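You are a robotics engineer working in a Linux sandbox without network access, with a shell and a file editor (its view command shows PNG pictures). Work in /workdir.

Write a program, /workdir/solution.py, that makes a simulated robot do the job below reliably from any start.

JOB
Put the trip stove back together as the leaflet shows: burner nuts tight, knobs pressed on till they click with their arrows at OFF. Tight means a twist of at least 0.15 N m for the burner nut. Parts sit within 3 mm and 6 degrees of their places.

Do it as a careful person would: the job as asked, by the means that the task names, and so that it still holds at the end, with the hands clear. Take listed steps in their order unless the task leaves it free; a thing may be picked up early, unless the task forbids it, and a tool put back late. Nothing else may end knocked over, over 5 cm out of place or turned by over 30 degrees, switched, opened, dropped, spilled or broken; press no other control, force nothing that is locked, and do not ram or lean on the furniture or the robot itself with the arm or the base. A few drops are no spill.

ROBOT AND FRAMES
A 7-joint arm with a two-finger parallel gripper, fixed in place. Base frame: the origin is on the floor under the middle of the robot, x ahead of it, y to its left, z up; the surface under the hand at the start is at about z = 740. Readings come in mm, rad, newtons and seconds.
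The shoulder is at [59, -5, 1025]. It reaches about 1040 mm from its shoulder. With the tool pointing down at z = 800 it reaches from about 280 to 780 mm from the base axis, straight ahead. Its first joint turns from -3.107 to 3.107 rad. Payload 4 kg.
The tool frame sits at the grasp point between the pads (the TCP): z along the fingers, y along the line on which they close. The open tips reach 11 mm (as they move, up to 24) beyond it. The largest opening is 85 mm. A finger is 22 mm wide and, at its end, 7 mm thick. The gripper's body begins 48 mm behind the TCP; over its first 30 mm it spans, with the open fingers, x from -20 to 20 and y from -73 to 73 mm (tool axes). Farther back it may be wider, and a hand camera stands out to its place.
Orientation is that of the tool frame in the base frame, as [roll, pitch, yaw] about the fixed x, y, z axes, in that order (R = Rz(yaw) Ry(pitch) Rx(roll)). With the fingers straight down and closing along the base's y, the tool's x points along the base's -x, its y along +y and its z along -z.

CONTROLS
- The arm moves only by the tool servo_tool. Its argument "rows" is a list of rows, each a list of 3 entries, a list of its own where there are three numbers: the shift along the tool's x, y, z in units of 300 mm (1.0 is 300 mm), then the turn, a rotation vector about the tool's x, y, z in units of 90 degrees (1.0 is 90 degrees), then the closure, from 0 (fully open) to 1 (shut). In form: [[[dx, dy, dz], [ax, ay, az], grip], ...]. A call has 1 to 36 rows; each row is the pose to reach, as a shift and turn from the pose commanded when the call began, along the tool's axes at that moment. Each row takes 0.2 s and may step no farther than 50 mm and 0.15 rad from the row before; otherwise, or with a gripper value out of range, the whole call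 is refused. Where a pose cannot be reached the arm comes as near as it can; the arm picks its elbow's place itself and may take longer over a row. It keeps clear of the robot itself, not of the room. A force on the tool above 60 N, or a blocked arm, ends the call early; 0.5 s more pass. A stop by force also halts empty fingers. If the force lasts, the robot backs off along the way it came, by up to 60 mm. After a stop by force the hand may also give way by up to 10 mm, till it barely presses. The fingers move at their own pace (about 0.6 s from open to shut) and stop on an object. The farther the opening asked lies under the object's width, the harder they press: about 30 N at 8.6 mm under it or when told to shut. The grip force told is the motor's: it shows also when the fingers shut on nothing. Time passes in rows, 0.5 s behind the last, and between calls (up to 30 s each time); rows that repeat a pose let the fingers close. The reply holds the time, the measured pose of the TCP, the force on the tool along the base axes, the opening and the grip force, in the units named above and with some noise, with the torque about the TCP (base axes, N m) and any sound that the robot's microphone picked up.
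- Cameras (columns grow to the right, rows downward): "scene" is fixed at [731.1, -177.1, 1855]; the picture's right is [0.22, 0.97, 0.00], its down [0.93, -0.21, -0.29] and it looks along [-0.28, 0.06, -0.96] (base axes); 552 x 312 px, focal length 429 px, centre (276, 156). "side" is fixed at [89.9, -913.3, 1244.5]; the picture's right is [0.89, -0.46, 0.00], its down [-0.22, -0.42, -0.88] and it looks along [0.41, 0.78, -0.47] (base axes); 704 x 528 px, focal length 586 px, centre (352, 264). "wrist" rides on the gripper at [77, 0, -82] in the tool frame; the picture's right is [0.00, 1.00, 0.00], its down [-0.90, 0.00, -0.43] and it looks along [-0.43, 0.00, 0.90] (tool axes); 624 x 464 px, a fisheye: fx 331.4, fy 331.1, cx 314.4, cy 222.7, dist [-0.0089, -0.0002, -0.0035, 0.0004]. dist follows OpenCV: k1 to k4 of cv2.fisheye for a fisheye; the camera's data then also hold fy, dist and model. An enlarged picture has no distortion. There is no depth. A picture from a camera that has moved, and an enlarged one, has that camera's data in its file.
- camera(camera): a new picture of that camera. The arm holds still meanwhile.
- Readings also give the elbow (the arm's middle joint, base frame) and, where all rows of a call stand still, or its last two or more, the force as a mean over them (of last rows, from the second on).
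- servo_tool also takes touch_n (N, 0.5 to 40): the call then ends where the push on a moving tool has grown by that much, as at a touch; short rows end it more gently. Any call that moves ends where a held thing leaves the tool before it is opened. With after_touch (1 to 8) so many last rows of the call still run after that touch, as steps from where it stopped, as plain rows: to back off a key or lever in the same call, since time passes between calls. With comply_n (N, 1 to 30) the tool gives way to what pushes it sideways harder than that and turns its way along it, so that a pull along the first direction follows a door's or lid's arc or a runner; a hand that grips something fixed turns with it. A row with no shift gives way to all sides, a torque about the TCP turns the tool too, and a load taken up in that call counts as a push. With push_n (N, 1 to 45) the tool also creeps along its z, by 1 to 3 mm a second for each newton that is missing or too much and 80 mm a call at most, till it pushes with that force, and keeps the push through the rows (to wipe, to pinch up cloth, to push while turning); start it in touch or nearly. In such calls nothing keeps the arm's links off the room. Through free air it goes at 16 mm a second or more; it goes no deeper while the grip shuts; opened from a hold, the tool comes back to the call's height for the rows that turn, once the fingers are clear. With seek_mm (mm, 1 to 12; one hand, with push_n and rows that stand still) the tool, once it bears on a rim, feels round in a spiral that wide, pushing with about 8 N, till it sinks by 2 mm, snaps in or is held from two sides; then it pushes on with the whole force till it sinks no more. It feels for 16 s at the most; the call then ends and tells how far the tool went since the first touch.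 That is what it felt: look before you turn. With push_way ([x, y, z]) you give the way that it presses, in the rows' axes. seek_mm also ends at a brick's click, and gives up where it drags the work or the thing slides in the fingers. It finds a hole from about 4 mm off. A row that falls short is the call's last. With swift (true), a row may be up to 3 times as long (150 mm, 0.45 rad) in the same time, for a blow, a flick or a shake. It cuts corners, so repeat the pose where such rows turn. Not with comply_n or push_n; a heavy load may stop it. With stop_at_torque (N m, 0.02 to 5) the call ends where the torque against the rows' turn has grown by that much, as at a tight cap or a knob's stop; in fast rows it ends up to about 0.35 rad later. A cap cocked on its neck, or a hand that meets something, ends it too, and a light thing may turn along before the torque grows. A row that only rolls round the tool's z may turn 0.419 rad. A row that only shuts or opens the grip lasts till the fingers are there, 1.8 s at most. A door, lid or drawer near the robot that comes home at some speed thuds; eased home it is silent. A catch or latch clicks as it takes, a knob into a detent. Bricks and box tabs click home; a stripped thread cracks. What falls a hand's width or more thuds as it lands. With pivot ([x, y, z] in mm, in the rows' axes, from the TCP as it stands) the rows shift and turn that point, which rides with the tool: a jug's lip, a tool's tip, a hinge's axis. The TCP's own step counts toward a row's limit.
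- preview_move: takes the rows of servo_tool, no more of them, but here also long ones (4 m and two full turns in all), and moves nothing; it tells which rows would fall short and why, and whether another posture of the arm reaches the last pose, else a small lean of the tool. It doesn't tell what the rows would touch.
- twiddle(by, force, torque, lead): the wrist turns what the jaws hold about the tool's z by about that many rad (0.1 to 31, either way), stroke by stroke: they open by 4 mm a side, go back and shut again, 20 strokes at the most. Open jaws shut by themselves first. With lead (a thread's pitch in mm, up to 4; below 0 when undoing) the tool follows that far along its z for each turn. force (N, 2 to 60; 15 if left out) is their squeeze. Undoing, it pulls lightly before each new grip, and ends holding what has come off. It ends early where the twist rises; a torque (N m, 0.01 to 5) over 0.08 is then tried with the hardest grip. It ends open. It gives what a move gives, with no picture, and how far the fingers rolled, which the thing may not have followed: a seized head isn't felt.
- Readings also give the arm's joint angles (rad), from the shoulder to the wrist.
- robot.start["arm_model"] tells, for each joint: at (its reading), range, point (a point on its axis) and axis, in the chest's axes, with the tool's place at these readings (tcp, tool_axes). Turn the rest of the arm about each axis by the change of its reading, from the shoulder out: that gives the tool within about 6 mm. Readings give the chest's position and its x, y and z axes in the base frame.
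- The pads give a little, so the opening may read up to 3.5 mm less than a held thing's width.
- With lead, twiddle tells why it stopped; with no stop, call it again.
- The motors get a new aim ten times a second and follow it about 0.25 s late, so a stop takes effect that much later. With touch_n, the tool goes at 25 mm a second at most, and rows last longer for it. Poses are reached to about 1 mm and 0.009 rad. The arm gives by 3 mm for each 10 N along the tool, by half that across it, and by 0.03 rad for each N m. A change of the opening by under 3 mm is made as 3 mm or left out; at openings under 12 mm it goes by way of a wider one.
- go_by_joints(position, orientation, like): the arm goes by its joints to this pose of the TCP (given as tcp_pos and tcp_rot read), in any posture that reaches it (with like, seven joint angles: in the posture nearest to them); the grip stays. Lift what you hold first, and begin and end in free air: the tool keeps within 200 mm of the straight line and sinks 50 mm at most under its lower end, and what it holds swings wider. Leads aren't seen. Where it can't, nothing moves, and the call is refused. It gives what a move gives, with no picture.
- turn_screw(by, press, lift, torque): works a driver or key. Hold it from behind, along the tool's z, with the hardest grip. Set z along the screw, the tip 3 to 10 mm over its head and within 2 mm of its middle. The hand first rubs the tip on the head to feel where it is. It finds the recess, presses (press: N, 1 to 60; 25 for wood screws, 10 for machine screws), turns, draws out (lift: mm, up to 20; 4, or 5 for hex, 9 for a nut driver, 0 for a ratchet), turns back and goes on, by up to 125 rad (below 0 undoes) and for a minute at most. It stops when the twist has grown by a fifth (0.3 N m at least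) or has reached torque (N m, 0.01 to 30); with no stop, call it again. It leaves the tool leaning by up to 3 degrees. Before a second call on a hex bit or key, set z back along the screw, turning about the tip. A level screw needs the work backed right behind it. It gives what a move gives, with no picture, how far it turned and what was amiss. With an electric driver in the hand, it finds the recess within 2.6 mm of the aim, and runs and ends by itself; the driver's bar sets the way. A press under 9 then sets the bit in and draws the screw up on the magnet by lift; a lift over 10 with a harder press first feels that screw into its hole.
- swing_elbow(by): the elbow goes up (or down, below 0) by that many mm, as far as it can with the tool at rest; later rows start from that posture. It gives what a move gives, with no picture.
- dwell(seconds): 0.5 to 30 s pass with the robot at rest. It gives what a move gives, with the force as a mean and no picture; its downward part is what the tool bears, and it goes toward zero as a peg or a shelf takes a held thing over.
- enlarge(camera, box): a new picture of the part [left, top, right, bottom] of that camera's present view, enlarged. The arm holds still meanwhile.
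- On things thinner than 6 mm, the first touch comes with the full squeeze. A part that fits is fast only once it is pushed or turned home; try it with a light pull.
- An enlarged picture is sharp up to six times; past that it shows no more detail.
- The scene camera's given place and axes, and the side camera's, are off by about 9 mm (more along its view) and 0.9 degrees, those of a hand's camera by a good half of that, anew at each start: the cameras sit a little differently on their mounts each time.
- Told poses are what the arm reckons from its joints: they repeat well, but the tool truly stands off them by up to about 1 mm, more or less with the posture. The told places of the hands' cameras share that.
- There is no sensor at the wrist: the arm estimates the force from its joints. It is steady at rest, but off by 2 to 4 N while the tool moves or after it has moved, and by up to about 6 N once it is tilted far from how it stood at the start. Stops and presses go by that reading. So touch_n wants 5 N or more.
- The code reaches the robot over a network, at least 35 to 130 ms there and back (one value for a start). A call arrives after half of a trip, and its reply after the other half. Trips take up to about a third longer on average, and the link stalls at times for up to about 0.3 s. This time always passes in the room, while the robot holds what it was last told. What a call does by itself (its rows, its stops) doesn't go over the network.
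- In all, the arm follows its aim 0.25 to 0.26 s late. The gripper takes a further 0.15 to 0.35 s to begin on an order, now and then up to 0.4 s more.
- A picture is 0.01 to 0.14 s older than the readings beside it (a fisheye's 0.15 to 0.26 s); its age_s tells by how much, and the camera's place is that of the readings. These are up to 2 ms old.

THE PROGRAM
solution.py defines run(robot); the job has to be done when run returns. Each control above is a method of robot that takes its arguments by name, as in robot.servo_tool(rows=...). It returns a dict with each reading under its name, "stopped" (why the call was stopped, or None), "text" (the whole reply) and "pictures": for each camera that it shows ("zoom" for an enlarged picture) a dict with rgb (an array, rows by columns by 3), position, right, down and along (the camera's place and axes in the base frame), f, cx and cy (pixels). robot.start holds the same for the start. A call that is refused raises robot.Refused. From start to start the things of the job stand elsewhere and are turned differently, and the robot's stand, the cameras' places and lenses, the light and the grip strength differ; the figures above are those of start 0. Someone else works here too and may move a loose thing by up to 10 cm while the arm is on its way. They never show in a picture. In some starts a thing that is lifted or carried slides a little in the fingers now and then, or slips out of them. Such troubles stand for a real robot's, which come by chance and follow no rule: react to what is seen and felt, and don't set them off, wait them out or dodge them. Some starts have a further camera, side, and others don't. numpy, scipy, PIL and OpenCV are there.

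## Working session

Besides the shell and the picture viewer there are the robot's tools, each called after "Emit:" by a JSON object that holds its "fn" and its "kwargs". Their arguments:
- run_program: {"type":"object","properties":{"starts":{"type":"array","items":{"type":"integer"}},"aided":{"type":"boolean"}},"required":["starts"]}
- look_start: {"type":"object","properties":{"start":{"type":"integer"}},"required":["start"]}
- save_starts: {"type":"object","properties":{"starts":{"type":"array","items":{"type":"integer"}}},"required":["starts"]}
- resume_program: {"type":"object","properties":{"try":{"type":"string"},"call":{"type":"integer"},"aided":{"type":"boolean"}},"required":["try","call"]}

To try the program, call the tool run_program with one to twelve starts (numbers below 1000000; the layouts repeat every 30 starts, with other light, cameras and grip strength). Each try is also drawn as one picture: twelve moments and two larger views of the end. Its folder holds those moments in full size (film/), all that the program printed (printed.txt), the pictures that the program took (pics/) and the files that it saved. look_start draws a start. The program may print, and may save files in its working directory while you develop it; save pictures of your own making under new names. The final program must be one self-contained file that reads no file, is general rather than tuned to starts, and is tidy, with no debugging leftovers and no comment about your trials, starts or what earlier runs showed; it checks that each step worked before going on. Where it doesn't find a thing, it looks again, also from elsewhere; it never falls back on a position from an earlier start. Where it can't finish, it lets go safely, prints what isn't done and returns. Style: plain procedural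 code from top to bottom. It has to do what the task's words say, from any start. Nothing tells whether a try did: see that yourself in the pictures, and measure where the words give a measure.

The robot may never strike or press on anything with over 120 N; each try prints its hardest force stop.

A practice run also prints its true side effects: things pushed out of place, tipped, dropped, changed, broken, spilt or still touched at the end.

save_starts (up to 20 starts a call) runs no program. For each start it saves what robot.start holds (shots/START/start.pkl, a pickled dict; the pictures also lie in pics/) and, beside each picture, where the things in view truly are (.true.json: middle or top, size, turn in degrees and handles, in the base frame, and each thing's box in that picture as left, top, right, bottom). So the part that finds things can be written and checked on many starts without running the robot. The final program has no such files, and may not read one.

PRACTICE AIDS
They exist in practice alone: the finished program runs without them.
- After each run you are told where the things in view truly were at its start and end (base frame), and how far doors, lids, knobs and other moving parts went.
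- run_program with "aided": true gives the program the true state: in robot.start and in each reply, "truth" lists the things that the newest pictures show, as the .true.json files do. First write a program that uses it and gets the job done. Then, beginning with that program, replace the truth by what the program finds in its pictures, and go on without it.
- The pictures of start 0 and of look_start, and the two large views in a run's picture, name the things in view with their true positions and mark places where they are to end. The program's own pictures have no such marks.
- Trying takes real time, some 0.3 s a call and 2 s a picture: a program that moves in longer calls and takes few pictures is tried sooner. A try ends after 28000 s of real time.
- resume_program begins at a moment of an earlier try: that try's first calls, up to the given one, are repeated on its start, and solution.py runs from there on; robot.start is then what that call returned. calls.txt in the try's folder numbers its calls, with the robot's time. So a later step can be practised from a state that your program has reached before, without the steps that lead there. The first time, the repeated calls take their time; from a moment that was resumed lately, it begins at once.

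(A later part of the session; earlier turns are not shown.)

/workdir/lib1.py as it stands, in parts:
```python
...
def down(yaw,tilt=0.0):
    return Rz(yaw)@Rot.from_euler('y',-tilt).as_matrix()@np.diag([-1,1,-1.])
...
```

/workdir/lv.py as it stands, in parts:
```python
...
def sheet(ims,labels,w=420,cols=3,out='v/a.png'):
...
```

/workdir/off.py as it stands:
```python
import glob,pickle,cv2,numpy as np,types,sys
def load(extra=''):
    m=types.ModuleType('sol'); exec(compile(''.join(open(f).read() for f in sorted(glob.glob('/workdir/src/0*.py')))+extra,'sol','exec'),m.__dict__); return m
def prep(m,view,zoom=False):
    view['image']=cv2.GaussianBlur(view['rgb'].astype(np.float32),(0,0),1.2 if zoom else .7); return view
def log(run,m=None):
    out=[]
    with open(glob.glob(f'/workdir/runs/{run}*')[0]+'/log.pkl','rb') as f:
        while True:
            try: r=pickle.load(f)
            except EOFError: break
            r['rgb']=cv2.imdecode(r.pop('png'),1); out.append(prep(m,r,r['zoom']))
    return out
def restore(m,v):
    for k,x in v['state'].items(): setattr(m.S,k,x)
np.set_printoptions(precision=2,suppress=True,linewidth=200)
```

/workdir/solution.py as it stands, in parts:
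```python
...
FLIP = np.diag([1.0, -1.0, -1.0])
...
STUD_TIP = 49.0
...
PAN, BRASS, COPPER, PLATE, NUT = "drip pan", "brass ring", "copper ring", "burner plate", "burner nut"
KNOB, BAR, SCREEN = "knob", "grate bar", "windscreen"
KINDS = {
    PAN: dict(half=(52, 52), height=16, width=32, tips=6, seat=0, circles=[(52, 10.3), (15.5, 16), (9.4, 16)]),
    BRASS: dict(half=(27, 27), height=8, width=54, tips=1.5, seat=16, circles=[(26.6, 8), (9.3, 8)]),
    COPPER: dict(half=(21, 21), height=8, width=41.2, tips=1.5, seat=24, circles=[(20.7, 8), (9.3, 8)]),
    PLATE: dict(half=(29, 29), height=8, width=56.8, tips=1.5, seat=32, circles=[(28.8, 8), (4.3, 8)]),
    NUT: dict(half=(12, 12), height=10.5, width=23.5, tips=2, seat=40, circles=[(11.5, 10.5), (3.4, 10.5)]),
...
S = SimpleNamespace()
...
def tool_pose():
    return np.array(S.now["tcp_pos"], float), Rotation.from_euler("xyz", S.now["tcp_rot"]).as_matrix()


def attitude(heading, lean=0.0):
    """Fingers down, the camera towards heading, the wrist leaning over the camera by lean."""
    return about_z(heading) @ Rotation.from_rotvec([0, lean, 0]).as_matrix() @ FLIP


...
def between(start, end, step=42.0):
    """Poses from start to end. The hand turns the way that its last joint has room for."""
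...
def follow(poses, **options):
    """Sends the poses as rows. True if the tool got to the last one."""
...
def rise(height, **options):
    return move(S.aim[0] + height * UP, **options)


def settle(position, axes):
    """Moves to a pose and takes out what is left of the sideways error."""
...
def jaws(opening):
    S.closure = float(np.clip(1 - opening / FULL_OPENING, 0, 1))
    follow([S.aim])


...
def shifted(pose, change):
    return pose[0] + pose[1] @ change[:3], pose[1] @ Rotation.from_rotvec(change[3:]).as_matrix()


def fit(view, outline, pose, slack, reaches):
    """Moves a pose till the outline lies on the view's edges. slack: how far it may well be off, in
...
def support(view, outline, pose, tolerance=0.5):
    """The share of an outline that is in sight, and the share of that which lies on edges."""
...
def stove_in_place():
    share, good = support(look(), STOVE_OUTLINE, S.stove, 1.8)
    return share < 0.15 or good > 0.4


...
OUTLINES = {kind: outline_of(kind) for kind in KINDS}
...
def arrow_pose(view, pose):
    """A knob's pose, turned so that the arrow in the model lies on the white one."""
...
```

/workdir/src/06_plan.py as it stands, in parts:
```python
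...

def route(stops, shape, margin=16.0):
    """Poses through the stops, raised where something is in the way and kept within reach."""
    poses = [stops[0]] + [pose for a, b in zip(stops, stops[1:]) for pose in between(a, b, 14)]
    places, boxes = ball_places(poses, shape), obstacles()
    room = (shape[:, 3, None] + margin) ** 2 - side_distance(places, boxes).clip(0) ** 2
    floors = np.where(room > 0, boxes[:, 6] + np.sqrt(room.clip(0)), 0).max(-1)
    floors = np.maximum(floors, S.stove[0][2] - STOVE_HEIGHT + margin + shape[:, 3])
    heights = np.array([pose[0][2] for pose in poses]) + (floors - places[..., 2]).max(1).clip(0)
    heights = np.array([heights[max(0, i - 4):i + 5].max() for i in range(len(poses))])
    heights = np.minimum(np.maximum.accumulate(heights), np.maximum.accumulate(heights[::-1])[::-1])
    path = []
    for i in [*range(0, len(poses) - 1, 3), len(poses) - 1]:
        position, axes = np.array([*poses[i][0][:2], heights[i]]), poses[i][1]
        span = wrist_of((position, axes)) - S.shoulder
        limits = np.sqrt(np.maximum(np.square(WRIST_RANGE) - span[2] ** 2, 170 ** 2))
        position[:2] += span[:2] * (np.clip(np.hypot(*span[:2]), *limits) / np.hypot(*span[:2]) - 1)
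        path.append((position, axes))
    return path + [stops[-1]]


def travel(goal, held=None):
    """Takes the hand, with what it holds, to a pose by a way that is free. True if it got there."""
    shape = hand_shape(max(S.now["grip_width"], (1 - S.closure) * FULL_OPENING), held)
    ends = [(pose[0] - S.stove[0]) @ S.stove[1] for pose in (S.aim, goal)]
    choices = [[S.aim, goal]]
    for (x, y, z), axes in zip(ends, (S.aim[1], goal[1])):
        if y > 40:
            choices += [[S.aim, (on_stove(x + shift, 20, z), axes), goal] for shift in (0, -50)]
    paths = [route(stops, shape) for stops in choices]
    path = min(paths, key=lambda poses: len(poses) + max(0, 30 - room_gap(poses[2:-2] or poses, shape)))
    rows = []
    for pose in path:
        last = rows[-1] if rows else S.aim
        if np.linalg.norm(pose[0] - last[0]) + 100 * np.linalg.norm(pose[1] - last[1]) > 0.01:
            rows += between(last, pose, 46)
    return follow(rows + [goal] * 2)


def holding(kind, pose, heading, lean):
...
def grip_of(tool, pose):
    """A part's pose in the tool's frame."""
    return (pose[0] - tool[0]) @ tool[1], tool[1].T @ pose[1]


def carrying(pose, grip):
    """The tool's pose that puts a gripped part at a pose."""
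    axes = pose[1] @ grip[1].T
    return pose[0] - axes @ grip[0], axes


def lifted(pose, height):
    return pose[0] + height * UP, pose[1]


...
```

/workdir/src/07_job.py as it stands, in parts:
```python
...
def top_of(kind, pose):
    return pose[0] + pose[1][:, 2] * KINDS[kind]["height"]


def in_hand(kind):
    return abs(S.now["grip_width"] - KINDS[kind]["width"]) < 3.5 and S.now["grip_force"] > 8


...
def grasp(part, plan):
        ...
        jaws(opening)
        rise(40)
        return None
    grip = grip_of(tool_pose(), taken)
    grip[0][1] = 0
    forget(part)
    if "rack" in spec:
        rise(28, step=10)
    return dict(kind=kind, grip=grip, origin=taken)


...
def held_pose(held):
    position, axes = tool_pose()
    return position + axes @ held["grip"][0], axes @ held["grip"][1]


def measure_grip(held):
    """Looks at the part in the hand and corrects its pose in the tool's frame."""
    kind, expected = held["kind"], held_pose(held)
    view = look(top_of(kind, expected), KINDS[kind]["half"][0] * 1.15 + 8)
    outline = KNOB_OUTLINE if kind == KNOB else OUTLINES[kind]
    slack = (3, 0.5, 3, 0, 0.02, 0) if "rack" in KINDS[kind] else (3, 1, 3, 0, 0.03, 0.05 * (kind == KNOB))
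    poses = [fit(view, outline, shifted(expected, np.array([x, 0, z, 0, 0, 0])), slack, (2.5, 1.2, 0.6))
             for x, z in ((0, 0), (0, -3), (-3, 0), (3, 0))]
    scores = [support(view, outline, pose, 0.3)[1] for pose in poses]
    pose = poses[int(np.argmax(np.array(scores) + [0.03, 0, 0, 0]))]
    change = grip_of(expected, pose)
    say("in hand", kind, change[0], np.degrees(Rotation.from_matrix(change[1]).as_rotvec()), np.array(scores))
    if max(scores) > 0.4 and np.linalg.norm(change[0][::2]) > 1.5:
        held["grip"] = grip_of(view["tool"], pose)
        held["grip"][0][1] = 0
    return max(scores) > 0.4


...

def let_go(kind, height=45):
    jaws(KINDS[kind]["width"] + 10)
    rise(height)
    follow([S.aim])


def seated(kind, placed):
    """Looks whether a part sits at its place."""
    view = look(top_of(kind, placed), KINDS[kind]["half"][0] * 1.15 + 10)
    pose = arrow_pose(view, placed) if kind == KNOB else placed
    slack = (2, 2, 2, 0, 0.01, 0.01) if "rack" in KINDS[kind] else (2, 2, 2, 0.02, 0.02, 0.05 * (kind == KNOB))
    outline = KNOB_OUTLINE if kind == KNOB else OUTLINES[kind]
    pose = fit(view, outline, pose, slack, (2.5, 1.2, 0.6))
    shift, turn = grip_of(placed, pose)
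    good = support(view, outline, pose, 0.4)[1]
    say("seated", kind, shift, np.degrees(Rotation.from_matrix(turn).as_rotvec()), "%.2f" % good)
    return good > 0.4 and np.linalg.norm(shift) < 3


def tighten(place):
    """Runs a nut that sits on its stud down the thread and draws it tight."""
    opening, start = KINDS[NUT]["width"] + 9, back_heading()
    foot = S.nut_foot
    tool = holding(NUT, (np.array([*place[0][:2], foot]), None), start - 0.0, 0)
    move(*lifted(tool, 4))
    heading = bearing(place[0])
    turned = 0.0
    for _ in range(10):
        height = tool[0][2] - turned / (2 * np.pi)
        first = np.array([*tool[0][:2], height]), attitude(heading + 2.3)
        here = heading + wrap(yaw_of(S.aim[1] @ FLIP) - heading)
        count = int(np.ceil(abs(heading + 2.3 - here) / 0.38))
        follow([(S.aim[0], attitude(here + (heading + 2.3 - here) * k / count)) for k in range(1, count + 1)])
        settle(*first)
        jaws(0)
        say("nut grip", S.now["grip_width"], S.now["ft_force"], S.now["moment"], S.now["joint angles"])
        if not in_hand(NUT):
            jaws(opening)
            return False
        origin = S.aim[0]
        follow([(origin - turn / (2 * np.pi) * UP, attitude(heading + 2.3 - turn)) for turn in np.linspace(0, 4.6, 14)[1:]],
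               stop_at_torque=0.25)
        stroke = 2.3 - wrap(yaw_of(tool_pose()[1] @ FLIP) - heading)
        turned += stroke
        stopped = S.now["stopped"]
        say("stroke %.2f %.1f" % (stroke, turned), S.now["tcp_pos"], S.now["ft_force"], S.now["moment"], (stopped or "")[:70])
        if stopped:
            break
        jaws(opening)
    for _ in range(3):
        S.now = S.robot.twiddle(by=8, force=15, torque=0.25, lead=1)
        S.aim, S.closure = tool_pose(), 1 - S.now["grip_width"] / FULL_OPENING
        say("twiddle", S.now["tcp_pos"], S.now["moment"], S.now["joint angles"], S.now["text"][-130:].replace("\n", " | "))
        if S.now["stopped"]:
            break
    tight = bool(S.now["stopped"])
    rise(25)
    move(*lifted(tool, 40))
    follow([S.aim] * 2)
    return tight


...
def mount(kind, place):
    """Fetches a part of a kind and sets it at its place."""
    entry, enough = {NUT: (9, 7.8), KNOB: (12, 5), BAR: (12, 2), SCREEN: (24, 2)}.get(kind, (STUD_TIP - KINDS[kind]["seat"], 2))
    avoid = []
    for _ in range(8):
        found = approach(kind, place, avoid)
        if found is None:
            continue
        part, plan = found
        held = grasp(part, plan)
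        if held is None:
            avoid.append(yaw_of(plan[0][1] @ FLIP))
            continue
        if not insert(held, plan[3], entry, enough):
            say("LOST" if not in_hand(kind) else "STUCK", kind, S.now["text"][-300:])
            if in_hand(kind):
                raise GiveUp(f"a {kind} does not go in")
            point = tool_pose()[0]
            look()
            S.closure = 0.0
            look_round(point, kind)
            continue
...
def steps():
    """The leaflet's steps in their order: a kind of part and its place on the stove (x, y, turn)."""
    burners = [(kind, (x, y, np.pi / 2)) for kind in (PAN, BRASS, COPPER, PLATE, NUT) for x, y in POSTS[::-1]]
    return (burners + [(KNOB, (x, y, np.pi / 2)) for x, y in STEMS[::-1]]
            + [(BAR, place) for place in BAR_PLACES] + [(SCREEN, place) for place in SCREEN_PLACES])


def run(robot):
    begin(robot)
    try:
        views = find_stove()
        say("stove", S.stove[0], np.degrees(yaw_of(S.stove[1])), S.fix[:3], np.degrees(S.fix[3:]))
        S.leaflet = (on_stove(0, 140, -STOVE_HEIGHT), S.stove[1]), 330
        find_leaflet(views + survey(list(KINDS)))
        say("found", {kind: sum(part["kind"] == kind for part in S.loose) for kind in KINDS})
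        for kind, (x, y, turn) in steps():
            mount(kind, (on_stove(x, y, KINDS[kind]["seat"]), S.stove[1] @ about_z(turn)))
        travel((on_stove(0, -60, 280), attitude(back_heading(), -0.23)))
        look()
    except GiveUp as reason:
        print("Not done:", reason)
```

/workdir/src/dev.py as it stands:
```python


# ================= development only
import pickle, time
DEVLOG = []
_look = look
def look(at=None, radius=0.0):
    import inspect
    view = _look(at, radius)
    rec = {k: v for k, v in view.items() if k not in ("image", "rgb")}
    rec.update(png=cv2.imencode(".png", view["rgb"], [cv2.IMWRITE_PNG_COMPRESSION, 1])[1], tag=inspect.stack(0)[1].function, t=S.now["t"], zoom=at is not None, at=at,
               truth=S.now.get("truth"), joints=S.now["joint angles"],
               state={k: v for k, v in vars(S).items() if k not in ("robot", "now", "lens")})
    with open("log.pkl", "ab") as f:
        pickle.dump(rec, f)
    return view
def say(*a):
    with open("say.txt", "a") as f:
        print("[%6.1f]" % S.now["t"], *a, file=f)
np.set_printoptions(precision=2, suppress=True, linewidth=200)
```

```bash
cd /workdir && python3 - <<'E'
p='src/06_plan.py'; s=open(p).read()
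s=s.replace('def route(stops, shape, margin=16.0):','def route(stops, shape, margin):')
s=s.replace('''    paths = [route(stops, shape) for stops in choices]
''','''    margin = 16 if held is None else 20 + 0.2 * KINDS[held["kind"]]["half"][0]
    paths = [route(stops, shape, margin) for stops in choices]
''')
s=s.replace('''    rows = []
    for pose in path:
        last = rows[-1] if rows else S.aim
        if np.linalg.norm(pose[0] - last[0]) + 100 * np.linalg.norm(pose[1] - last[1]) > 0.01:
            rows += between(last, pose, 46)
    return''','''    rows = []
    for pose in path:
        last = rows[-1] if rows else S.aim
        way = pose[0] - last[0]
        if np.linalg.norm(way) + 100 * np.linalg.norm(pose[1] - last[1]) > 0.01:
            pause = 2 if abs(way[2]) > 8 > np.hypot(*way[:2]) else 0
            rows += [last] * pause * (way[2] < 0) + between(last, pose, 40) + [pose] * pause * (way[2] > 0)
    return''')
s=s.replace('[last] * pause * (way[2] < 0) + between(last, pose, 40) + [pose] * pause * (way[2] > 0)','([last] * pause + between(last, pose, 40) if way[2] < 0 else between(last, pose, 40) + [pose] * pause)')
open(p,'w').write(s)

p='src/07_job.py'; s=open(p).read()
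a=s.index('def measure_grip'); b=s.index('def let_go')
s=s[:a]+'''def best_fit(view, outline, pose, starts, slack):
    """The best of the fits that begin at some shifts (x, z) from a pose, and its support."""
    poses = [fit(view, outline, shifted(pose, np.array([x, 0, z, 0, 0, 0.0])), slack, (2.5, 1.2, 0.6)) for x, z in starts]
    scores = [support(view, outline, pose, 0.3)[1] for pose in poses]
    return poses[int(np.argmax(scores))], max(scores)


def measure_grip(held):
    """Looks at a round part in the hand and corrects its pose in the tool's frame."""
    kind, expected = held["kind"], held_pose(held)
    view = look(top_of(kind, expected), KINDS[kind]["half"][0] * 1.15 + 10)
    if "rack" in KINDS[kind]:
        return
    outline = OUTLINES[kind]
    expected = expected[0], view["tool"][1] @ FLIP @ Rotation.from_rotvec([0, held["pitch"], 0]).as_matrix()
    level, level_score = best_fit(view, outline, expected, ((0, 0), (-3, 0), (3, 0)), (3, 1, 0, 0, 0, 0))
    slid, slid_score = best_fit(view, outline, level, ((0, 0), (-2, -3), (-4, -6)), (4, 1, 4, 0, 0.08, 0))
    shift, turn = grip_of(expected, slid)
    moved = slid_score > level_score + 0.08 and (abs(shift[2]) > 2.5 or abs(turn[0, 2]) > 0.07)
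    say("in hand", kind, grip_of(expected, level)[0], "%.2f" % level_score, shift, "%.1f %.2f" % (np.degrees(turn[0, 2]), slid_score), "MOVED" * moved)
    if max(level_score, slid_score) < 0.4:
        return
    pose = slid if moved else level
    if moved:
        held["pitch"] += np.arcsin(turn[0, 2])
    axes = pose[1] @ expected[1].T @ held_pose(held)[1]
    held["grip"] = grip_of(view["tool"], arrow_pose(view, (pose[0], axes)) if kind == KNOB else (pose[0], axes))
    held["grip"][0][1] = 0


def insert(held, placed):
    """Lowers a held part on to its place. True once it is down."""
    kind, entry = held["kind"], KINDS[held["kind"]]["entry"]
    enough = {NUT: 7.8, KNOB: 5, BAR: 8, SCREEN: 16}.get(kind, 5)
    travel(lifted(carrying(placed, held["grip"]), entry + 24), held)
    if not in_hand(kind):
        return False
    say("stove ok", stove_in_place())
    measure_grip(held)
    offsets = [(0, 0), (2.5, 0), (-2.5, 0), (5, 0), (-5, 0), (0, 2), (0, -2), (7.5, 0), (-7.5, 0)]
    for offset in offsets:
        goal = carrying((placed[0] + placed[1] @ [*offset, 0], placed[1]), held["grip"])
        settle(*lifted(goal, entry + 16))
        rise(goal[0][2] - 4 - tool_pose()[0][2], step=4, touch_n=12 if "rack" in KINDS[kind] else 8)
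        gap = tool_pose()[0][2] - goal[0][2]
        say("insert", kind, offset, "gap %.1f" % gap, (tool_pose()[0] - goal[0])[:2], S.now["ft_force"], S.now["grip_width"], (S.now["stopped"] or "")[:20])
        if not in_hand(kind):
            return False
        if kind == NUT:
            follow([S.aim] * 4, push_n=10, seek_mm=4)
            gap = tool_pose()[0][2] - goal[0][2]
            say("seek", "gap %.1f" % gap, (tool_pose()[0] - goal[0])[:2], S.now["text"].split("1.0]]")[-1].replace("\\n", " | "))
        if gap < enough:
            return True
        rise(entry + 16 - gap, step=10)
    return False


'''+s[b:]
s=s.replace('return dict(kind=kind, grip=grip, origin=taken)','return dict(kind=kind, grip=grip, origin=taken, pitch=-np.arcsin(-pick[1][2, 0]))')
s=s.replace('expected = expected[0], view["tool"][1] @ FLIP @ Rotation','expected = expected[0], view["tool"][1] @ FLIP @ Rotation')
s=s.replace('''    entry, enough = {NUT: (9, 7.8), KNOB: (12, 5), BAR: (12, 2), SCREEN: (24, 2)}.get(kind, (STUD_TIP - KINDS[kind]["seat"], 2))
''','')
s=s.replace('insert(held, plan[3], entry, enough)','insert(held, plan[3])')
s=s.replace('''stop_at_torque=0.25)''','''stop_at_torque=0.3)''')
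s=s.replace('''        if stopped:
            break
        jaws(opening)
    for _ in range(3):
        S.now = S.robot.twiddle(by=8, force=15, torque=0.25, lead=1)''','''        if stopped and (turned > 31 or stroke < 0.8):
            break
        jaws(opening)
    for _ in range(5):
        S.now = S.robot.twiddle(by=8, force=15, torque=0.3, lead=1)''')
s=s.replace('for _ in range(10):\n        height','for _ in range(14):\n        height')
s=s.replace('''S.now["text"][-130:].replace("\\n", " | "))
        if S.now["stopped"]:
            break
''','''S.now["text"].split("1.0]]")[-1].replace("\\n", " | "))
        if S.now["stopped"]:
            break
    dev_after_twiddle()
''')
s=s.replace('''    jaws(KINDS[kind]["width"] + 10)
    rise(height)''','''    jaws(KINDS[kind]["width"] + (7 if kind == BAR else 10))
    rise(height + 25 * (kind == SCREEN))''')
s=s.replace('''    slack = (2, 2, 2, 0, 0.01, 0.01) if "rack" in KINDS[kind] else (2, 2, 2, 0.02, 0.02, 0.05 * (kind == KNOB))''','''    slack = (2, 2, 0, 0, 0, 0.01) if "rack" in KINDS[kind] else (2, 2, 2, 0.02, 0.02, 0.05 * (kind == KNOB))''')
s=s.replace("for kind, (x, y, turn) in steps():","for kind, (x, y, turn) in dev_steps(steps()):")
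open(p,'w').write(s)

p='src/dev.py'; s=open(p).read()
s+='''_begin = begin
def begin(robot):
    class R:
        Refused = robot.Refused
        start = robot.start
        def __getattr__(self, name):
            def call(**k):
                r = getattr(robot, name)(**k)
                if "tcp_pos" in r:
                    with open("calls.pkl", "ab") as f:
                        pickle.dump((name, k, {a: b for a, b in r.items() if a != "pictures"}), f)
                    if "heard" in r["text"]:
                        say("HEARD", name, r["text"].split("heard")[1].split("\\n")[0])
                return r
            return call
    _begin(R())
def dev_steps(s):
    return s
def dev_after_twiddle():
    pass
'''
open(p,'w').write(s)
E
cat > src/t2.py <<'E'
def dev_steps(s):
    return s[12:13] + s[15:]
E
python3 - <<'E'
import sys; sys.path.insert(0,'/workdir')
import off,numpy as np
from scipy.spatial.transform import Rotation as R
m=off.load()
for lean in (0.2,):
    T=m.attitude(0.7,lean); print(T@m.FLIP@R.from_rotvec([0,-np.arcsin(-T[2,0]),0]).as_matrix())
E
cat src/0*.py src/dev.py src/t2.py > solution.py
```

```text
[[ 0.76 -0.64  0.  ]
 [ 0.64  0.76 -0.  ]
 [ 0.    0.    1.  ]]
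```

Emit:
{"fn": "run_program", "kwargs": {"starts": [13,5,23,12,21,2], "aided": true}}

```text
start 13: the program ran to its end; ended at 246 s after 157 calls; force stops 0; side effects: cs screen1 is still touched; picture: runs/013_start13/film.png
truly, at the start (base frame, mm): trip stove middle [436.0, 32.0, 792.0], turned -92.0 degrees; drip pan middle [248.0, 363.0, 748.0], turned 45.0 degrees; brass flame ring middle [241.0, 489.0, 744.0], turned -161.0 degrees; copper simmer ring middle [468.0, 504.0, 744.0], turned -174.0 degrees; copper simmer ring middle [601.0, 473.0, 744.0], turned -67.0 degrees; black burner plate middle [239.0, 44.0, 744.0], turned -106.0 degrees; brass flame ring middle [339.0, 597.0, 744.0], turned -134.0 degrees; black burner plate middle [245.0, -85.0, 744.0], turned -36.0 degrees; drip pan middle [434.0, 401.0, 748.0], turned 178.0 degrees; iron grate bar middle [310.0, -232.0, 779.0], turned -90.0 degrees; iron grate bar middle [310.0, -274.0, 779.0], turned -90.0 degrees; green windscreen middle [471.0, -300.0, 802.0], turned -90.0 degrees; green windscreen middle [425.0, -300.0, 802.0], turned -90.0 degrees; iron grate bar middle [310.0, -316.0, 779.0], turned -90.0 degrees; iron grate bar middle [310.0, -358.0, 779.0], turned -90.0 degrees; green windscreen middle [551.0, -300.0, 802.0], turned -90.0 degrees
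truly, at the end (base frame, mm): trip stove middle [436.0, 32.0, 792.0], turned -92.0 degrees; drip pan middle [248.0, 363.0, 748.0], turned 45.0 degrees; brass flame ring middle [241.0, 489.0, 744.0], turned -161.0 degrees; copper simmer ring middle [468.0, 504.0, 744.0], turned -174.0 degrees; copper simmer ring middle [601.0, 473.0, 744.0], turned -67.0 degrees; black burner plate middle [239.0, 44.0, 744.0], turned -106.0 degrees; brass flame ring middle [339.0, 597.0, 744.0], turned -134.0 degrees; black burner plate middle [245.0, -85.0, 744.0], turned -36.0 degrees; drip pan middle [434.0, 401.0, 748.0], turned 178.0 degrees; iron grate bar middle [457.0, 179.0, 826.0], turned -92.0 degrees; iron grate bar middle [446.0, -101.0, 826.0], turned -92.0 degrees; green windscreen middle [554.0, 132.0, 856.0], turned -92.0 degrees; green windscreen middle [454.0, 237.0, 849.0], turned -2.0 degrees; iron grate bar middle [310.0, -316.0, 779.0], turned -90.0 degrees; iron grate bar middle [310.0, -358.0, 779.0], turned -90.0 degrees; green windscreen middle [551.0, -300.0, 802.0], turned -90.0 degrees
Not done: a windscreen does not go in

start 5: the program ran to its end; ended at 262 s after 154 calls; force stops 0; side effects: none; picture: runs/013_start5/film.png
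truly, at the start (base frame, mm): trip stove middle [464.0, -154.0, 792.0], turned -91.0 degrees; drip pan middle [265.0, 156.0, 748.0], turned -95.0 degrees; brass flame ring middle [277.0, 377.0, 744.0], turned 121.0 degrees; copper simmer ring middle [497.0, 253.0, 744.0], turned -166.0 degrees; copper simmer ring middle [602.0, 257.0, 744.0], turned 61.0 degrees; black burner plate middle [278.0, -326.0, 744.0], turned 85.0 degrees; brass flame ring middle [421.0, 288.0, 744.0], turned 78.0 degrees; black burner plate middle [243.0, -156.0, 744.0], turned 96.0 degrees; drip pan middle [392.0, 162.0, 748.0], turned 92.0 degrees; iron grate bar middle [310.0, -432.0, 779.0], turned -90.0 degrees; iron grate bar middle [310.0, -474.0, 779.0], turned -90.0 degrees; green windscreen middle [471.0, -500.0, 802.0], turned -90.0 degrees; green windscreen middle [425.0, -500.0, 802.0], turned -90.0 degrees; iron grate bar middle [310.0, -516.0, 779.0], turned -90.0 degrees; iron grate bar middle [310.0, -558.0, 779.0], turned -90.0 degrees; green windscreen middle [551.0, -500.0, 802.0], turned -90.0 degrees
truly, at the end (base frame, mm): trip stove middle [464.0, -154.0, 792.0], turned -91.0 degrees; drip pan middle [265.0, 156.0, 748.0], turned -95.0 degrees; brass flame ring middle [277.0, 377.0, 744.0], turned 121.0 degrees; copper simmer ring middle [497.0, 253.0, 744.0], turned -166.0 degrees; copper simmer ring middle [602.0, 257.0, 744.0], turned 61.0 degrees; black burner plate middle [278.0, -326.0, 744.0], turned 85.0 degrees; brass flame ring middle [421.0, 288.0, 744.0], turned 78.0 degrees; black burner plate middle [243.0, -156.0, 744.0], turned 96.0 degrees; drip pan middle [392.0, 162.0, 748.0], turned 92.0 degrees; iron grate bar middle [480.0, -6.0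, 826.0], turned -91.0 degrees; iron grate bar middle [477.0, -286.0, 826.0], turned -91.0 degrees; green windscreen middle [576.0, -50.0, 849.0], turned -91.0 degrees; green windscreen middle [488.0, 54.0, 861.0], turned 0.0 degrees; iron grate bar middle [310.0, -516.0, 779.0], turned -90.0 degrees; iron grate bar middle [310.0, -558.0, 779.0], turned -90.0 degrees; green windscreen middle [472.0, -346.0, 849.0], turned -1.0 degrees

start 23: the program ran to its end; ended at 265 s after 155 calls; force stops 0; side effects: none; picture: runs/013_start23/film.png
truly, at the start (base frame, mm): trip stove middle [454.0, 397.0, 792.0], turned -45.0 degrees; drip pan middle [93.0, 493.0, 748.0], turned -54.0 degrees; brass flame ring middle [199.0, 815.0, 744.0], turned 83.0 degrees; copper simmer ring middle [126.0, 679.0, 744.0], turned -129.0 degrees; copper simmer ring middle [198.0, 647.0, 744.0], turned 118.0 degrees; black burner plate middle [350.0, 240.0, 744.0], turned -25.0 degrees; brass flame ring middle [20.0, 578.0, 744.0], turned -114.0 degrees; black burner plate middle [424.0, 144.0, 744.0], turned 116.0 degrees; drip pan middle [362.0, 748.0, 748.0], turned -134.0 degrees; iron grate bar middle [560.0, 91.0, 779.0], turned -45.0 degrees; iron grate bar middle [590.0, 61.0, 779.0], turned -45.0 degrees; green windscreen middle [722.0, 157.0, 802.0], turned -45.0 degrees; green windscreen middle [689.0, 124.0, 802.0], turned -45.0 degrees; iron grate bar middle [619.0, 31.0, 779.0], turned -45.0 degrees; iron grate bar middle [649.0, 2.0, 779.0], turned -45.0 degrees; green windscreen middle [778.0, 213.0, 802.0], turned -45.0 degrees
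truly, at the end (base frame, mm): trip stove middle [454.0, 397.0, 792.0], turned -45.0 degrees; drip pan middle [93.0, 493.0, 748.0], turned -54.0 degrees; brass flame ring middle [199.0, 815.0, 744.0], turned 83.0 degrees; copper simmer ring middle [126.0, 679.0, 744.0], turned -129.0 degrees; copper simmer ring middle [198.0, 647.0, 744.0], turned 118.0 degrees; black burner plate middle [350.0, 240.0, 744.0], turned -25.0 degrees; brass flame ring middle [20.0, 578.0, 744.0], turned -114.0 degrees; black burner plate middle [424.0, 144.0, 744.0], turned 116.0 degrees; drip pan middle [362.0, 748.0, 748.0], turned -134.0 degrees; iron grate bar middle [360.0, 512.0, 826.0], turned -45.0 degrees; iron grate bar middle [557.0, 314.0, 826.0], turned -45.0 degrees; green windscreen middle [458.0, 551.0, 849.0], turned -45.0 degrees; green windscreen middle [315.0, 551.0, 849.0], turned 45.0 degrees; iron grate bar middle [619.0, 31.0, 779.0], turned -45.0 degrees; iron grate bar middle [649.0, 2.0, 779.0], turned -45.0 degrees; green windscreen middle [601.0, 273.0, 861.0], turned 45.0 degrees

start 12: the program ran to its end; ended at 252 s after 148 calls; force stops 0; side effects: none; picture: runs/013_start12/film.png
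truly, at the start (base frame, mm): trip stove middle [517.0, 286.0, 792.0], turned -40.0 degrees; drip pan middle [154.0, 361.0, 748.0], turned -45.0 degrees; brass flame ring middle [111.0, 623.0, 744.0], turned 57.0 degrees; copper simmer ring middle [-5.0, 508.0, 744.0], turned 92.0 degrees; copper simmer ring middle [432.0, 675.0, 744.0], turned -69.0 degrees; black burner plate middle [445.0, 64.0, 744.0], turned 36.0 degrees; brass flame ring middle [88.0, 468.0, 744.0], turned 44.0 degrees; black burner plate middle [500.0, -18.0, 744.0], turned -7.0 degrees; drip pan middle [241.0, 476.0, 748.0], turned 20.0 degrees; iron grate bar middle [595.0, -16.0, 779.0], turned -45.0 degrees; iron grate bar middle [625.0, -45.0, 779.0], turned -45.0 degrees; green windscreen middle [757.0, 50.0, 802.0], turned -45.0 degrees; green windscreen middle [725.0, 18.0, 802.0], turned -45.0 degrees; iron grate bar middle [655.0, -75.0, 779.0], turned -45.0 degrees; iron grate bar middle [684.0, -105.0, 779.0], turned -45.0 degrees; green windscreen middle [814.0, 107.0, 802.0], turned -45.0 degrees
truly, at the end (base frame, mm): trip stove middle [517.0, 286.0, 792.0], turned -40.0 degrees; drip pan middle [154.0, 361.0, 748.0], turned -45.0 degrees; brass flame ring middle [111.0, 623.0, 744.0], turned 57.0 degrees; copper simmer ring middle [-5.0, 508.0, 744.0], turned 92.0 degrees; copper simmer ring middle [432.0, 675.0, 744.0], turned -69.0 degrees; black burner plate middle [445.0, 64.0, 744.0], turned 36.0 degrees; brass flame ring middle [88.0, 468.0, 744.0], turned 44.0 degrees; black burner plate middle [500.0, -18.0, 744.0], turned -7.0 degrees; drip pan middle [241.0, 476.0, 748.0], turned 20.0 degrees; iron grate bar middle [413.0, 394.0, 826.0], turned -40.0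 degrees; iron grate bar middle [628.0, 213.0, 826.0], turned -40.0 degrees; green windscreen middle [507.0, 440.0, 849.0], turned -40.0 degrees; green windscreen middle [366.0, 427.0, 849.0], turned -130.0 degrees; iron grate bar middle [655.0, -75.0, 779.0], turned -45.0 degrees; iron grate bar middle [684.0, -105.0, 779.0], turned -45.0 degrees; green windscreen middle [672.0, 170.0, 849.0], turned 50.0 degrees

start 21: the program ran to its end; ended at 238 s after 137 calls; force stops 0; side effects: none; picture: runs/013_start21/film.png
truly, at the start (base frame, mm): trip stove middle [476.0, 249.0, 792.0], turned -47.0 degrees; drip pan middle [147.0, 394.0, 748.0], turned -57.0 degrees; brass flame ring middle [333.0, 674.0, 744.0], turned -55.0 degrees; copper simmer ring middle [220.0, 756.0, 744.0], turned -119.0 degrees; copper simmer ring middle [474.0, 617.0, 744.0], turned -61.0 degrees; black burner plate middle [319.0, 144.0, 744.0], turned 33.0 degrees; brass flame ring middle [94.0, 531.0, 744.0], turned 10.0 degrees; black burner plate middle [484.0, -25.0, 744.0], turned 26.0 degrees; drip pan middle [252.0, 479.0, 748.0], turned -42.0 degrees; iron grate bar middle [595.0, -15.0, 779.0], turned -45.0 degrees; iron grate bar middle [625.0, -45.0, 779.0], turned -45.0 degrees; green windscreen middle [757.0, 51.0, 802.0], turned -45.0 degrees; green windscreen middle [725.0, 18.0, 802.0], turned -45.0 degrees; iron grate bar middle [655.0, -75.0, 779.0], turned -45.0 degrees; iron grate bar middle [685.0, -104.0, 779.0], turned -45.0 degrees; green windscreen middle [814.0, 107.0, 802.0], turned -45.0 degrees
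truly, at the end (base frame, mm): trip stove middle [476.0, 249.0, 792.0], turned -47.0 degrees; drip pan middle [147.0, 394.0, 748.0], turned -57.0 degrees; brass flame ring middle [333.0, 674.0, 744.0], turned -55.0 degrees; copper simmer ring middle [220.0, 756.0, 744.0], turned -119.0 degrees; copper simmer ring middle [474.0, 617.0, 744.0], turned -61.0 degrees; black burner plate middle [319.0, 144.0, 744.0], turned 33.0 degrees; brass flame ring middle [94.0, 531.0, 744.0], turned 10.0 degrees; black burner plate middle [484.0, -25.0, 744.0], turned 26.0 degrees; drip pan middle [252.0, 479.0, 748.0], turned -42.0 degrees; iron grate bar middle [385.0, 367.0, 826.0], turned -47.0 degrees; iron grate bar middle [578.0, 164.0, 826.0], turned -47.0 degrees; green windscreen middle [486.0, 403.0, 849.0], turned -47.0 degrees; green windscreen middle [341.0, 407.0, 849.0], turned 43.0 degrees; iron grate bar middle [655.0, -75.0, 779.0], turned -45.0 degrees; iron grate bar middle [685.0, -104.0, 779.0], turned -45.0 degrees; green windscreen middle [615.0, 119.0, 849.0], turned 43.0 degrees

start 2: the program ran to its end; ended at 257 s after 151 calls; force stops 0; side effects: none; picture: runs/013_start2/film.png
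truly, at the start (base frame, mm): trip stove middle [444.0, 349.0, 792.0], turned -44.0 degrees; drip pan middle [99.0, 458.0, 748.0], turned -47.0 degrees; brass flame ring middle [48.0, 571.0, 744.0], turned -107.0 degrees; copper simmer ring middle [154.0, 761.0, 744.0], turned 148.0 degrees; copper simmer ring middle [432.0, 722.0, 744.0], turned 157.0 degrees; black burner plate middle [298.0, 202.0, 744.0], turned 28.0 degrees; brass flame ring middle [28.0, 681.0, 744.0], turned 0.0 degrees; black burner plate middle [438.0, 76.0, 744.0], turned 138.0 degrees; drip pan middle [200.0, 540.0, 748.0], turned -37.0 degrees; iron grate bar middle [525.0, 55.0, 779.0], turned -45.0 degrees; iron grate bar middle [554.0, 26.0, 779.0], turned -45.0 degrees; green windscreen middle [687.0, 121.0, 802.0], turned -45.0 degrees; green windscreen middle [654.0, 89.0, 802.0], turned -45.0 degrees; iron grate bar middle [584.0, -4.0, 779.0], turned -45.0 degrees; iron grate bar middle [614.0, -34.0, 779.0], turned -45.0 degrees; green windscreen middle [743.0, 178.0, 802.0], turned -45.0 degrees
truly, at the end (base frame, mm): trip stove middle [444.0, 349.0, 792.0], turned -44.0 degrees; drip pan middle [99.0, 458.0, 748.0], turned -47.0 degrees; brass flame ring middle [48.0, 571.0, 744.0], turned -107.0 degrees; copper simmer ring middle [154.0, 761.0, 744.0], turned 148.0 degrees; copper simmer ring middle [432.0, 722.0, 744.0], turned 157.0 degrees; black burner plate middle [298.0, 202.0, 744.0], turned 28.0 degrees; brass flame ring middle [28.0, 681.0, 744.0], turned 0.0 degrees; black burner plate middle [438.0, 76.0, 744.0], turned 138.0 degrees; drip pan middle [200.0, 540.0, 748.0], turned -37.0 degrees; iron grate bar middle [347.0, 462.0, 826.0], turned -44.0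 degrees; iron grate bar middle [550.0, 269.0, 826.0], turned -44.0 degrees; green windscreen middle [445.0, 503.0, 849.0], turned -44.0 degrees; green windscreen middle [300.0, 502.0, 849.0], turned -133.0 degrees; iron grate bar middle [584.0, -4.0, 779.0], turned -45.0 degrees; iron grate bar middle [614.0, -34.0, 779.0], turned -45.0 degrees; green windscreen middle [591.0, 225.0, 849.0], turned -134.0 degrees
```

```bash
cd /workdir; cat > cl.py <<'E'
import pickle,glob,numpy as np
from scipy.spatial.transform import Rotation as R
np.set_printoptions(precision=1,suppress=True,linewidth=200)
def calls(run):
    out=[]
    with open(glob.glob(f'/workdir/runs/{run}*')[0]+'/calls.pkl','rb') as f:
        while True:
            try: out.append(pickle.load(f))
            except EOFError: return out
def held(r):
    p=np.array(r['tcp_pos']); A=R.from_euler('xyz',r['tcp_rot']).as_matrix()
    c=[t for t in r.get('truth') or [] if t['name']!='trip stove' and np.linalg.norm(((np.array(t['centre'])-p)@A)[:2])<18 and 0<((np.array(t['centre'])-p)@A)[2]<75]
    c.sort(key=lambda t:-t['centre'][2])
    return (c[0],(np.array(c[0]['centre'])-p)@A) if c else (None,None)
if __name__=='__main__':
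    import sys
    for run in sys.argv[1:]:
        print('==',run); line=''; 
        for name,k,r in calls(run):
            if r['grip_force']>12 and name=='servo_tool':
                t,rel=held(r)
                if t is None: s='-'
                else:
                    if not line: line='%.0f %s w%.1f:'%(r['t'],t['name'][-6:],r['grip_width']); last=None
                    s=None
                    h=t['foot_top_z'][1]-t['foot_top_z'][0]
                    if last is None or np.abs(rel-last[0]).max()>1.6 or abs(h-last[1])>1.5: line+=' %.0f:%s t%d h%d'%(r['t'],rel.round().astype(int),t['tilt'],h); last=rel,h
            elif line: print(line); line=''
        if line: print(line)
E
python3 cl.py 013_start13 013_start5 013_start23 013_start12; for n in 13 5 23; do grep "insert\|grasp wind\|LOST\|HEARD" runs/013_start$n/say.txt | cut -c1-130; done
```

```text
== 013_start13
77 te bar w9.7: 77:[-1  0 33] t0 h63
108 te bar w9.9: 108:[-1  0 34] t0 h63 110:[-2  0 61] t0 h63
128 te bar w9.9: 128:[-1 -1 33] t0 h63
156 screen w3.2: 156:[ 1  0 33] t1 h108
189 screen w5.6: 189:[ 1 -1 35] t2 h108 190:[ 3 -1 62] t2 h108 198:[ 4  0 69] t0 h108 204:[ 4  0 69] t1 h110 206:[ 3  0 70] t1 h113 207:[ 4  0 69] t1 h109 214:[ 4  1 68] t1 h111 215:[ 4  1 69] t0 h108 215:[ 3  1 69] t1 h112 216:[ 3  0 69] t2 h115 219:[ 3  0 68] t2 h111 220:[ 3  0 69] t2 h113 220:[ 4  0 69] t0 h109 222:[ 4 -1 68] t2 h115 224:[ 3  0 68] t0 h108 226:[ 3  0 68] t1 h110 229:[ 4  1 69] t1 h108 231:[ 4  0 69] t1 h108 235:[ 2  0 69] t2 h114 236:[ 1  0 68] t3 h118 237:[ 1  0 69] t4 h120 239:[ 2 -1 68] t2 h116 241:[ 4  0 68] t2 h113 242:[ 5  0 68] t3 h116 243:[ 5  0 68] t4 h119 245:[ 3  0 68] t1 h109
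== 013_start5
79 te bar w9.9: 79:[ 0  0 34] t0 h63
107 te bar w9.6: 107:[ 0  0 34] t0 h63
132 screen w5.5: 132:[ 1 -1 34] t2 h108 150:[ 1 -1 34] t2 h110 152:[ 0 -1 34] t2 h108 153:[ 1 -1 34] t2 h110 158:[ 1 -2 34] t2 h108 159:[ 1 -1 35] t2 h110 164:[ 7  0 33] t9 h133
183 screen w5.5: 183:[ 1 -1 35] t2 h108
243 screen w5.2: 243:[-1 -2 35] t2 h108 250:[ 0 -1 35] t1 h110 254:[ 0  0 35] t0 h108
== 013_start23
76 te bar w10.1: 76:[ 0  0 35] t0 h63
105 te bar w10.1: 105:[-1  0 34] t1 h63
132 screen w5.8: 132:[ 0 -1 34] t2 h108 158:[ 0  1 34] t0 h109
183 screen w5.8: 183:[ 0 -2 35] t2 h108
245 screen w5.8: 245:[-4 -1 38] t2 h108 258:[ 3  0 39] t8 h133
== 013_start12
75 te bar w10.1: 75:[ 0  0 34] t0 h63
104 te bar w10.1: 104:[ 1  0 36] t0 h63
132 screen w5.6: 132:[ 0  1 34] t2 h108
172 screen w5.6: 172:[-2  1 36] t2 h108
232 screen w5.6: 232:[-5 -2 37] t2 h108
[  91.2] insert grate bar (0, 0) gap -0.1 [0.84 0.07] [-0.3, -0.7, 4.2] 9.7 
[ 110.6] LOST grate bar 0.086, 0.735, 0.738]
[ 139.5] insert grate bar (0, 0) gap 0.1 [0.04 0.12] [-1.6, 0.3, 6.1] 9.7 
[ 154.6] grasp windscreen short -0.4  lean -0.00 open 20
[ 172.6] insert windscreen (0, 0) gap -0.7 [0.33 0.06] [-0.8, -0.9, 6.6] 3.2 
[ 187.7] grasp windscreen short 1.3  lean 0.08 open 11
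[ 201.3] insert windscreen (0, 0) gap 34.6 [0.68 0.22] [0.9, -0.6, 0.0] 6.0 stopped in row 5: th
[ 207.1] insert windscreen (2.5, 0) gap 34.8 [ 1.69 -1.78] [0.9, -2.0, -0.4] 6.0 stopped in row 5: th
[ 212.9] insert windscreen (-2.5, 0) gap 34.9 [0.47 1.02] [1.0, 1.1, 0.1] 6.0 stopped in row 5: th
[ 218.6] insert windscreen (5, 0) gap 36.9 [ 1.91 -2.58] [0.7, -1.6, -2.3] 6.0 stopped in row 4: th
[ 224.5] insert windscreen (-5, 0) gap 33.8 [0.46 3.42] [-0.6, -0.2, -0.1] 6.0 stopped in row 5: th
[ 228.6] insert windscreen (0, 2) gap 34.1 [ 0.28 -0.75] [2.5, -0.5, 0.9] 6.0 stopped in row 5: th
[ 233.6] insert windscreen (0, -2) gap 34.1 [1.08 0.39] [-0.1, 0.8, -0.9] 6.0 stopped in row 5: th
[ 239.2] insert windscreen (7.5, 0) gap 37.8 [ 0.82 -3.18] [-0.5, -2.8, -0.9] 6.0 stopped in row 4: th
[ 245.2] insert windscreen (-7.5, 0) gap 34.6 [1.15 5.21] [-0.4, 0.9, -1.6] 6.0 stopped in row 5: th
[  91.3] insert grate bar (0, 0) gap 0.2 [0.17 0.09] [-1.9, -1.7, 9.7] 9.6 
[ 117.5] insert grate bar (0, 0) gap -0.3 [0.42 0.04] [-1.4, -0.7, 7.0] 9.6 
[ 130.9] grasp windscreen short -0.1  lean -0.00 open 20
[ 148.0] insert windscreen (0, 0) gap 24.3 [ 0.39 -0.17] [0.5, -1.2, 1.9] 5.5 stopped in row 8: th
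[ 151.7] insert windscreen (2.5, 0) gap 24.3 [0.29 0.15] [0.0, -1.2, -0.1] 5.5 stopped in row 7: th
[ 157.8] insert windscreen (-2.5, 0) gap 24.2 [ 0.39 -0.7 ] [-1.3, -0.1, 1.2] 5.5 stopped in row 7: th
[ 164.4] insert windscreen (5, 0) gap 11.2 [-0.21  0.08] [-2.7, -0.6, 2.0] 5.5 stopped in row 10: t
[ 181.4] grasp windscreen short 0.9  lean 0.08 open 11
[ 197.7] insert windscreen (0, 0) gap 0.3 [ 0.27 -0.86] [0.0, 1.5, 6.7] 6.1 
[ 214.2] grasp windscreen short -0.4  lean 0.04 open 11
[ 225.3] insert windscreen (0, 0) gap 0.1 [-0.68 -0.29] [-2.7, -0.9, 4.5] 5.5 
[ 241.6] grasp windscreen short -0.5  lean -0.08 open 20
[ 253.8] insert windscreen (0, 0) gap -0.4 [-0.23  0.09] [-0.2, 0.1, 7.6] 6.1 
[  90.5] insert grate bar (0, 0) gap -0.1 [-0.04  0.27] [2.6, -0.2, 3.9] 10.1 
[ 114.8] insert grate bar (0, 0) gap -0.2 [0.37 0.66] [-0.7, -0.9, 4.4] 9.7 
[ 130.1] grasp windscreen short -0.8  lean -0.00 open 20
[ 147.3] insert windscreen (0, 0) gap 24.1 [-0.03  0.29] [1.9, 0.3, 0.0] 5.8 stopped in row 8: th
[ 151.2] insert windscreen (2.5, 0) gap 23.0 [ 0.2  -0.17] [2.5, 1.2, -1.9] 5.8 stopped in row 7: th
[ 158.4] insert windscreen (-2.5, 0) gap -0.1 [0.84 1.46] [2.5, 2.8, 4.9] 5.8 
[ 181.7] grasp windscreen short -0.2  lean 0.08 open 11
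[ 195.4] insert windscreen (0, 0) gap 0.0 [-0.79  1.09] [1.2, 0.0, 3.5] 5.8 
[ 212.6] grasp windscreen short -0.0  lean 0.20 open 11
[ 226.2] insert windscreen (0, 0) gap -0.3 [ 0.98 -0.88] [3.1, -1.5, 2.7] 6.1 
[ 243.5] grasp windscreen short -0.6  lean -0.44 open 20
[ 258.0] insert windscreen (0, 0) gap 10.1 [-0.49 -0.53] [0.7, 2.7, 0.9] 6.1 stopped in row 11: t
```

```bash
cd /workdir && python3 - <<'E'
import off,lv
ims=[];lab=[]
for run,ts in (('013_start13',(160,202)),('013_start5',(135,170)),('013_start23',(246,262))):
    L=off.log(run)
    for i,v in enumerate(L):
        if ts[0]<=v['t']<=ts[1] and v['tag'] in('stove_in_place','measure_grip','seated'): ims.append(v['rgb']); lab.append('%s %d %s %.0f'%(run[-2:],i,v['tag'],v['t']))
lv.sheet(ims,lab,w=380,cols=4)
E
```

```text
(no output)
```

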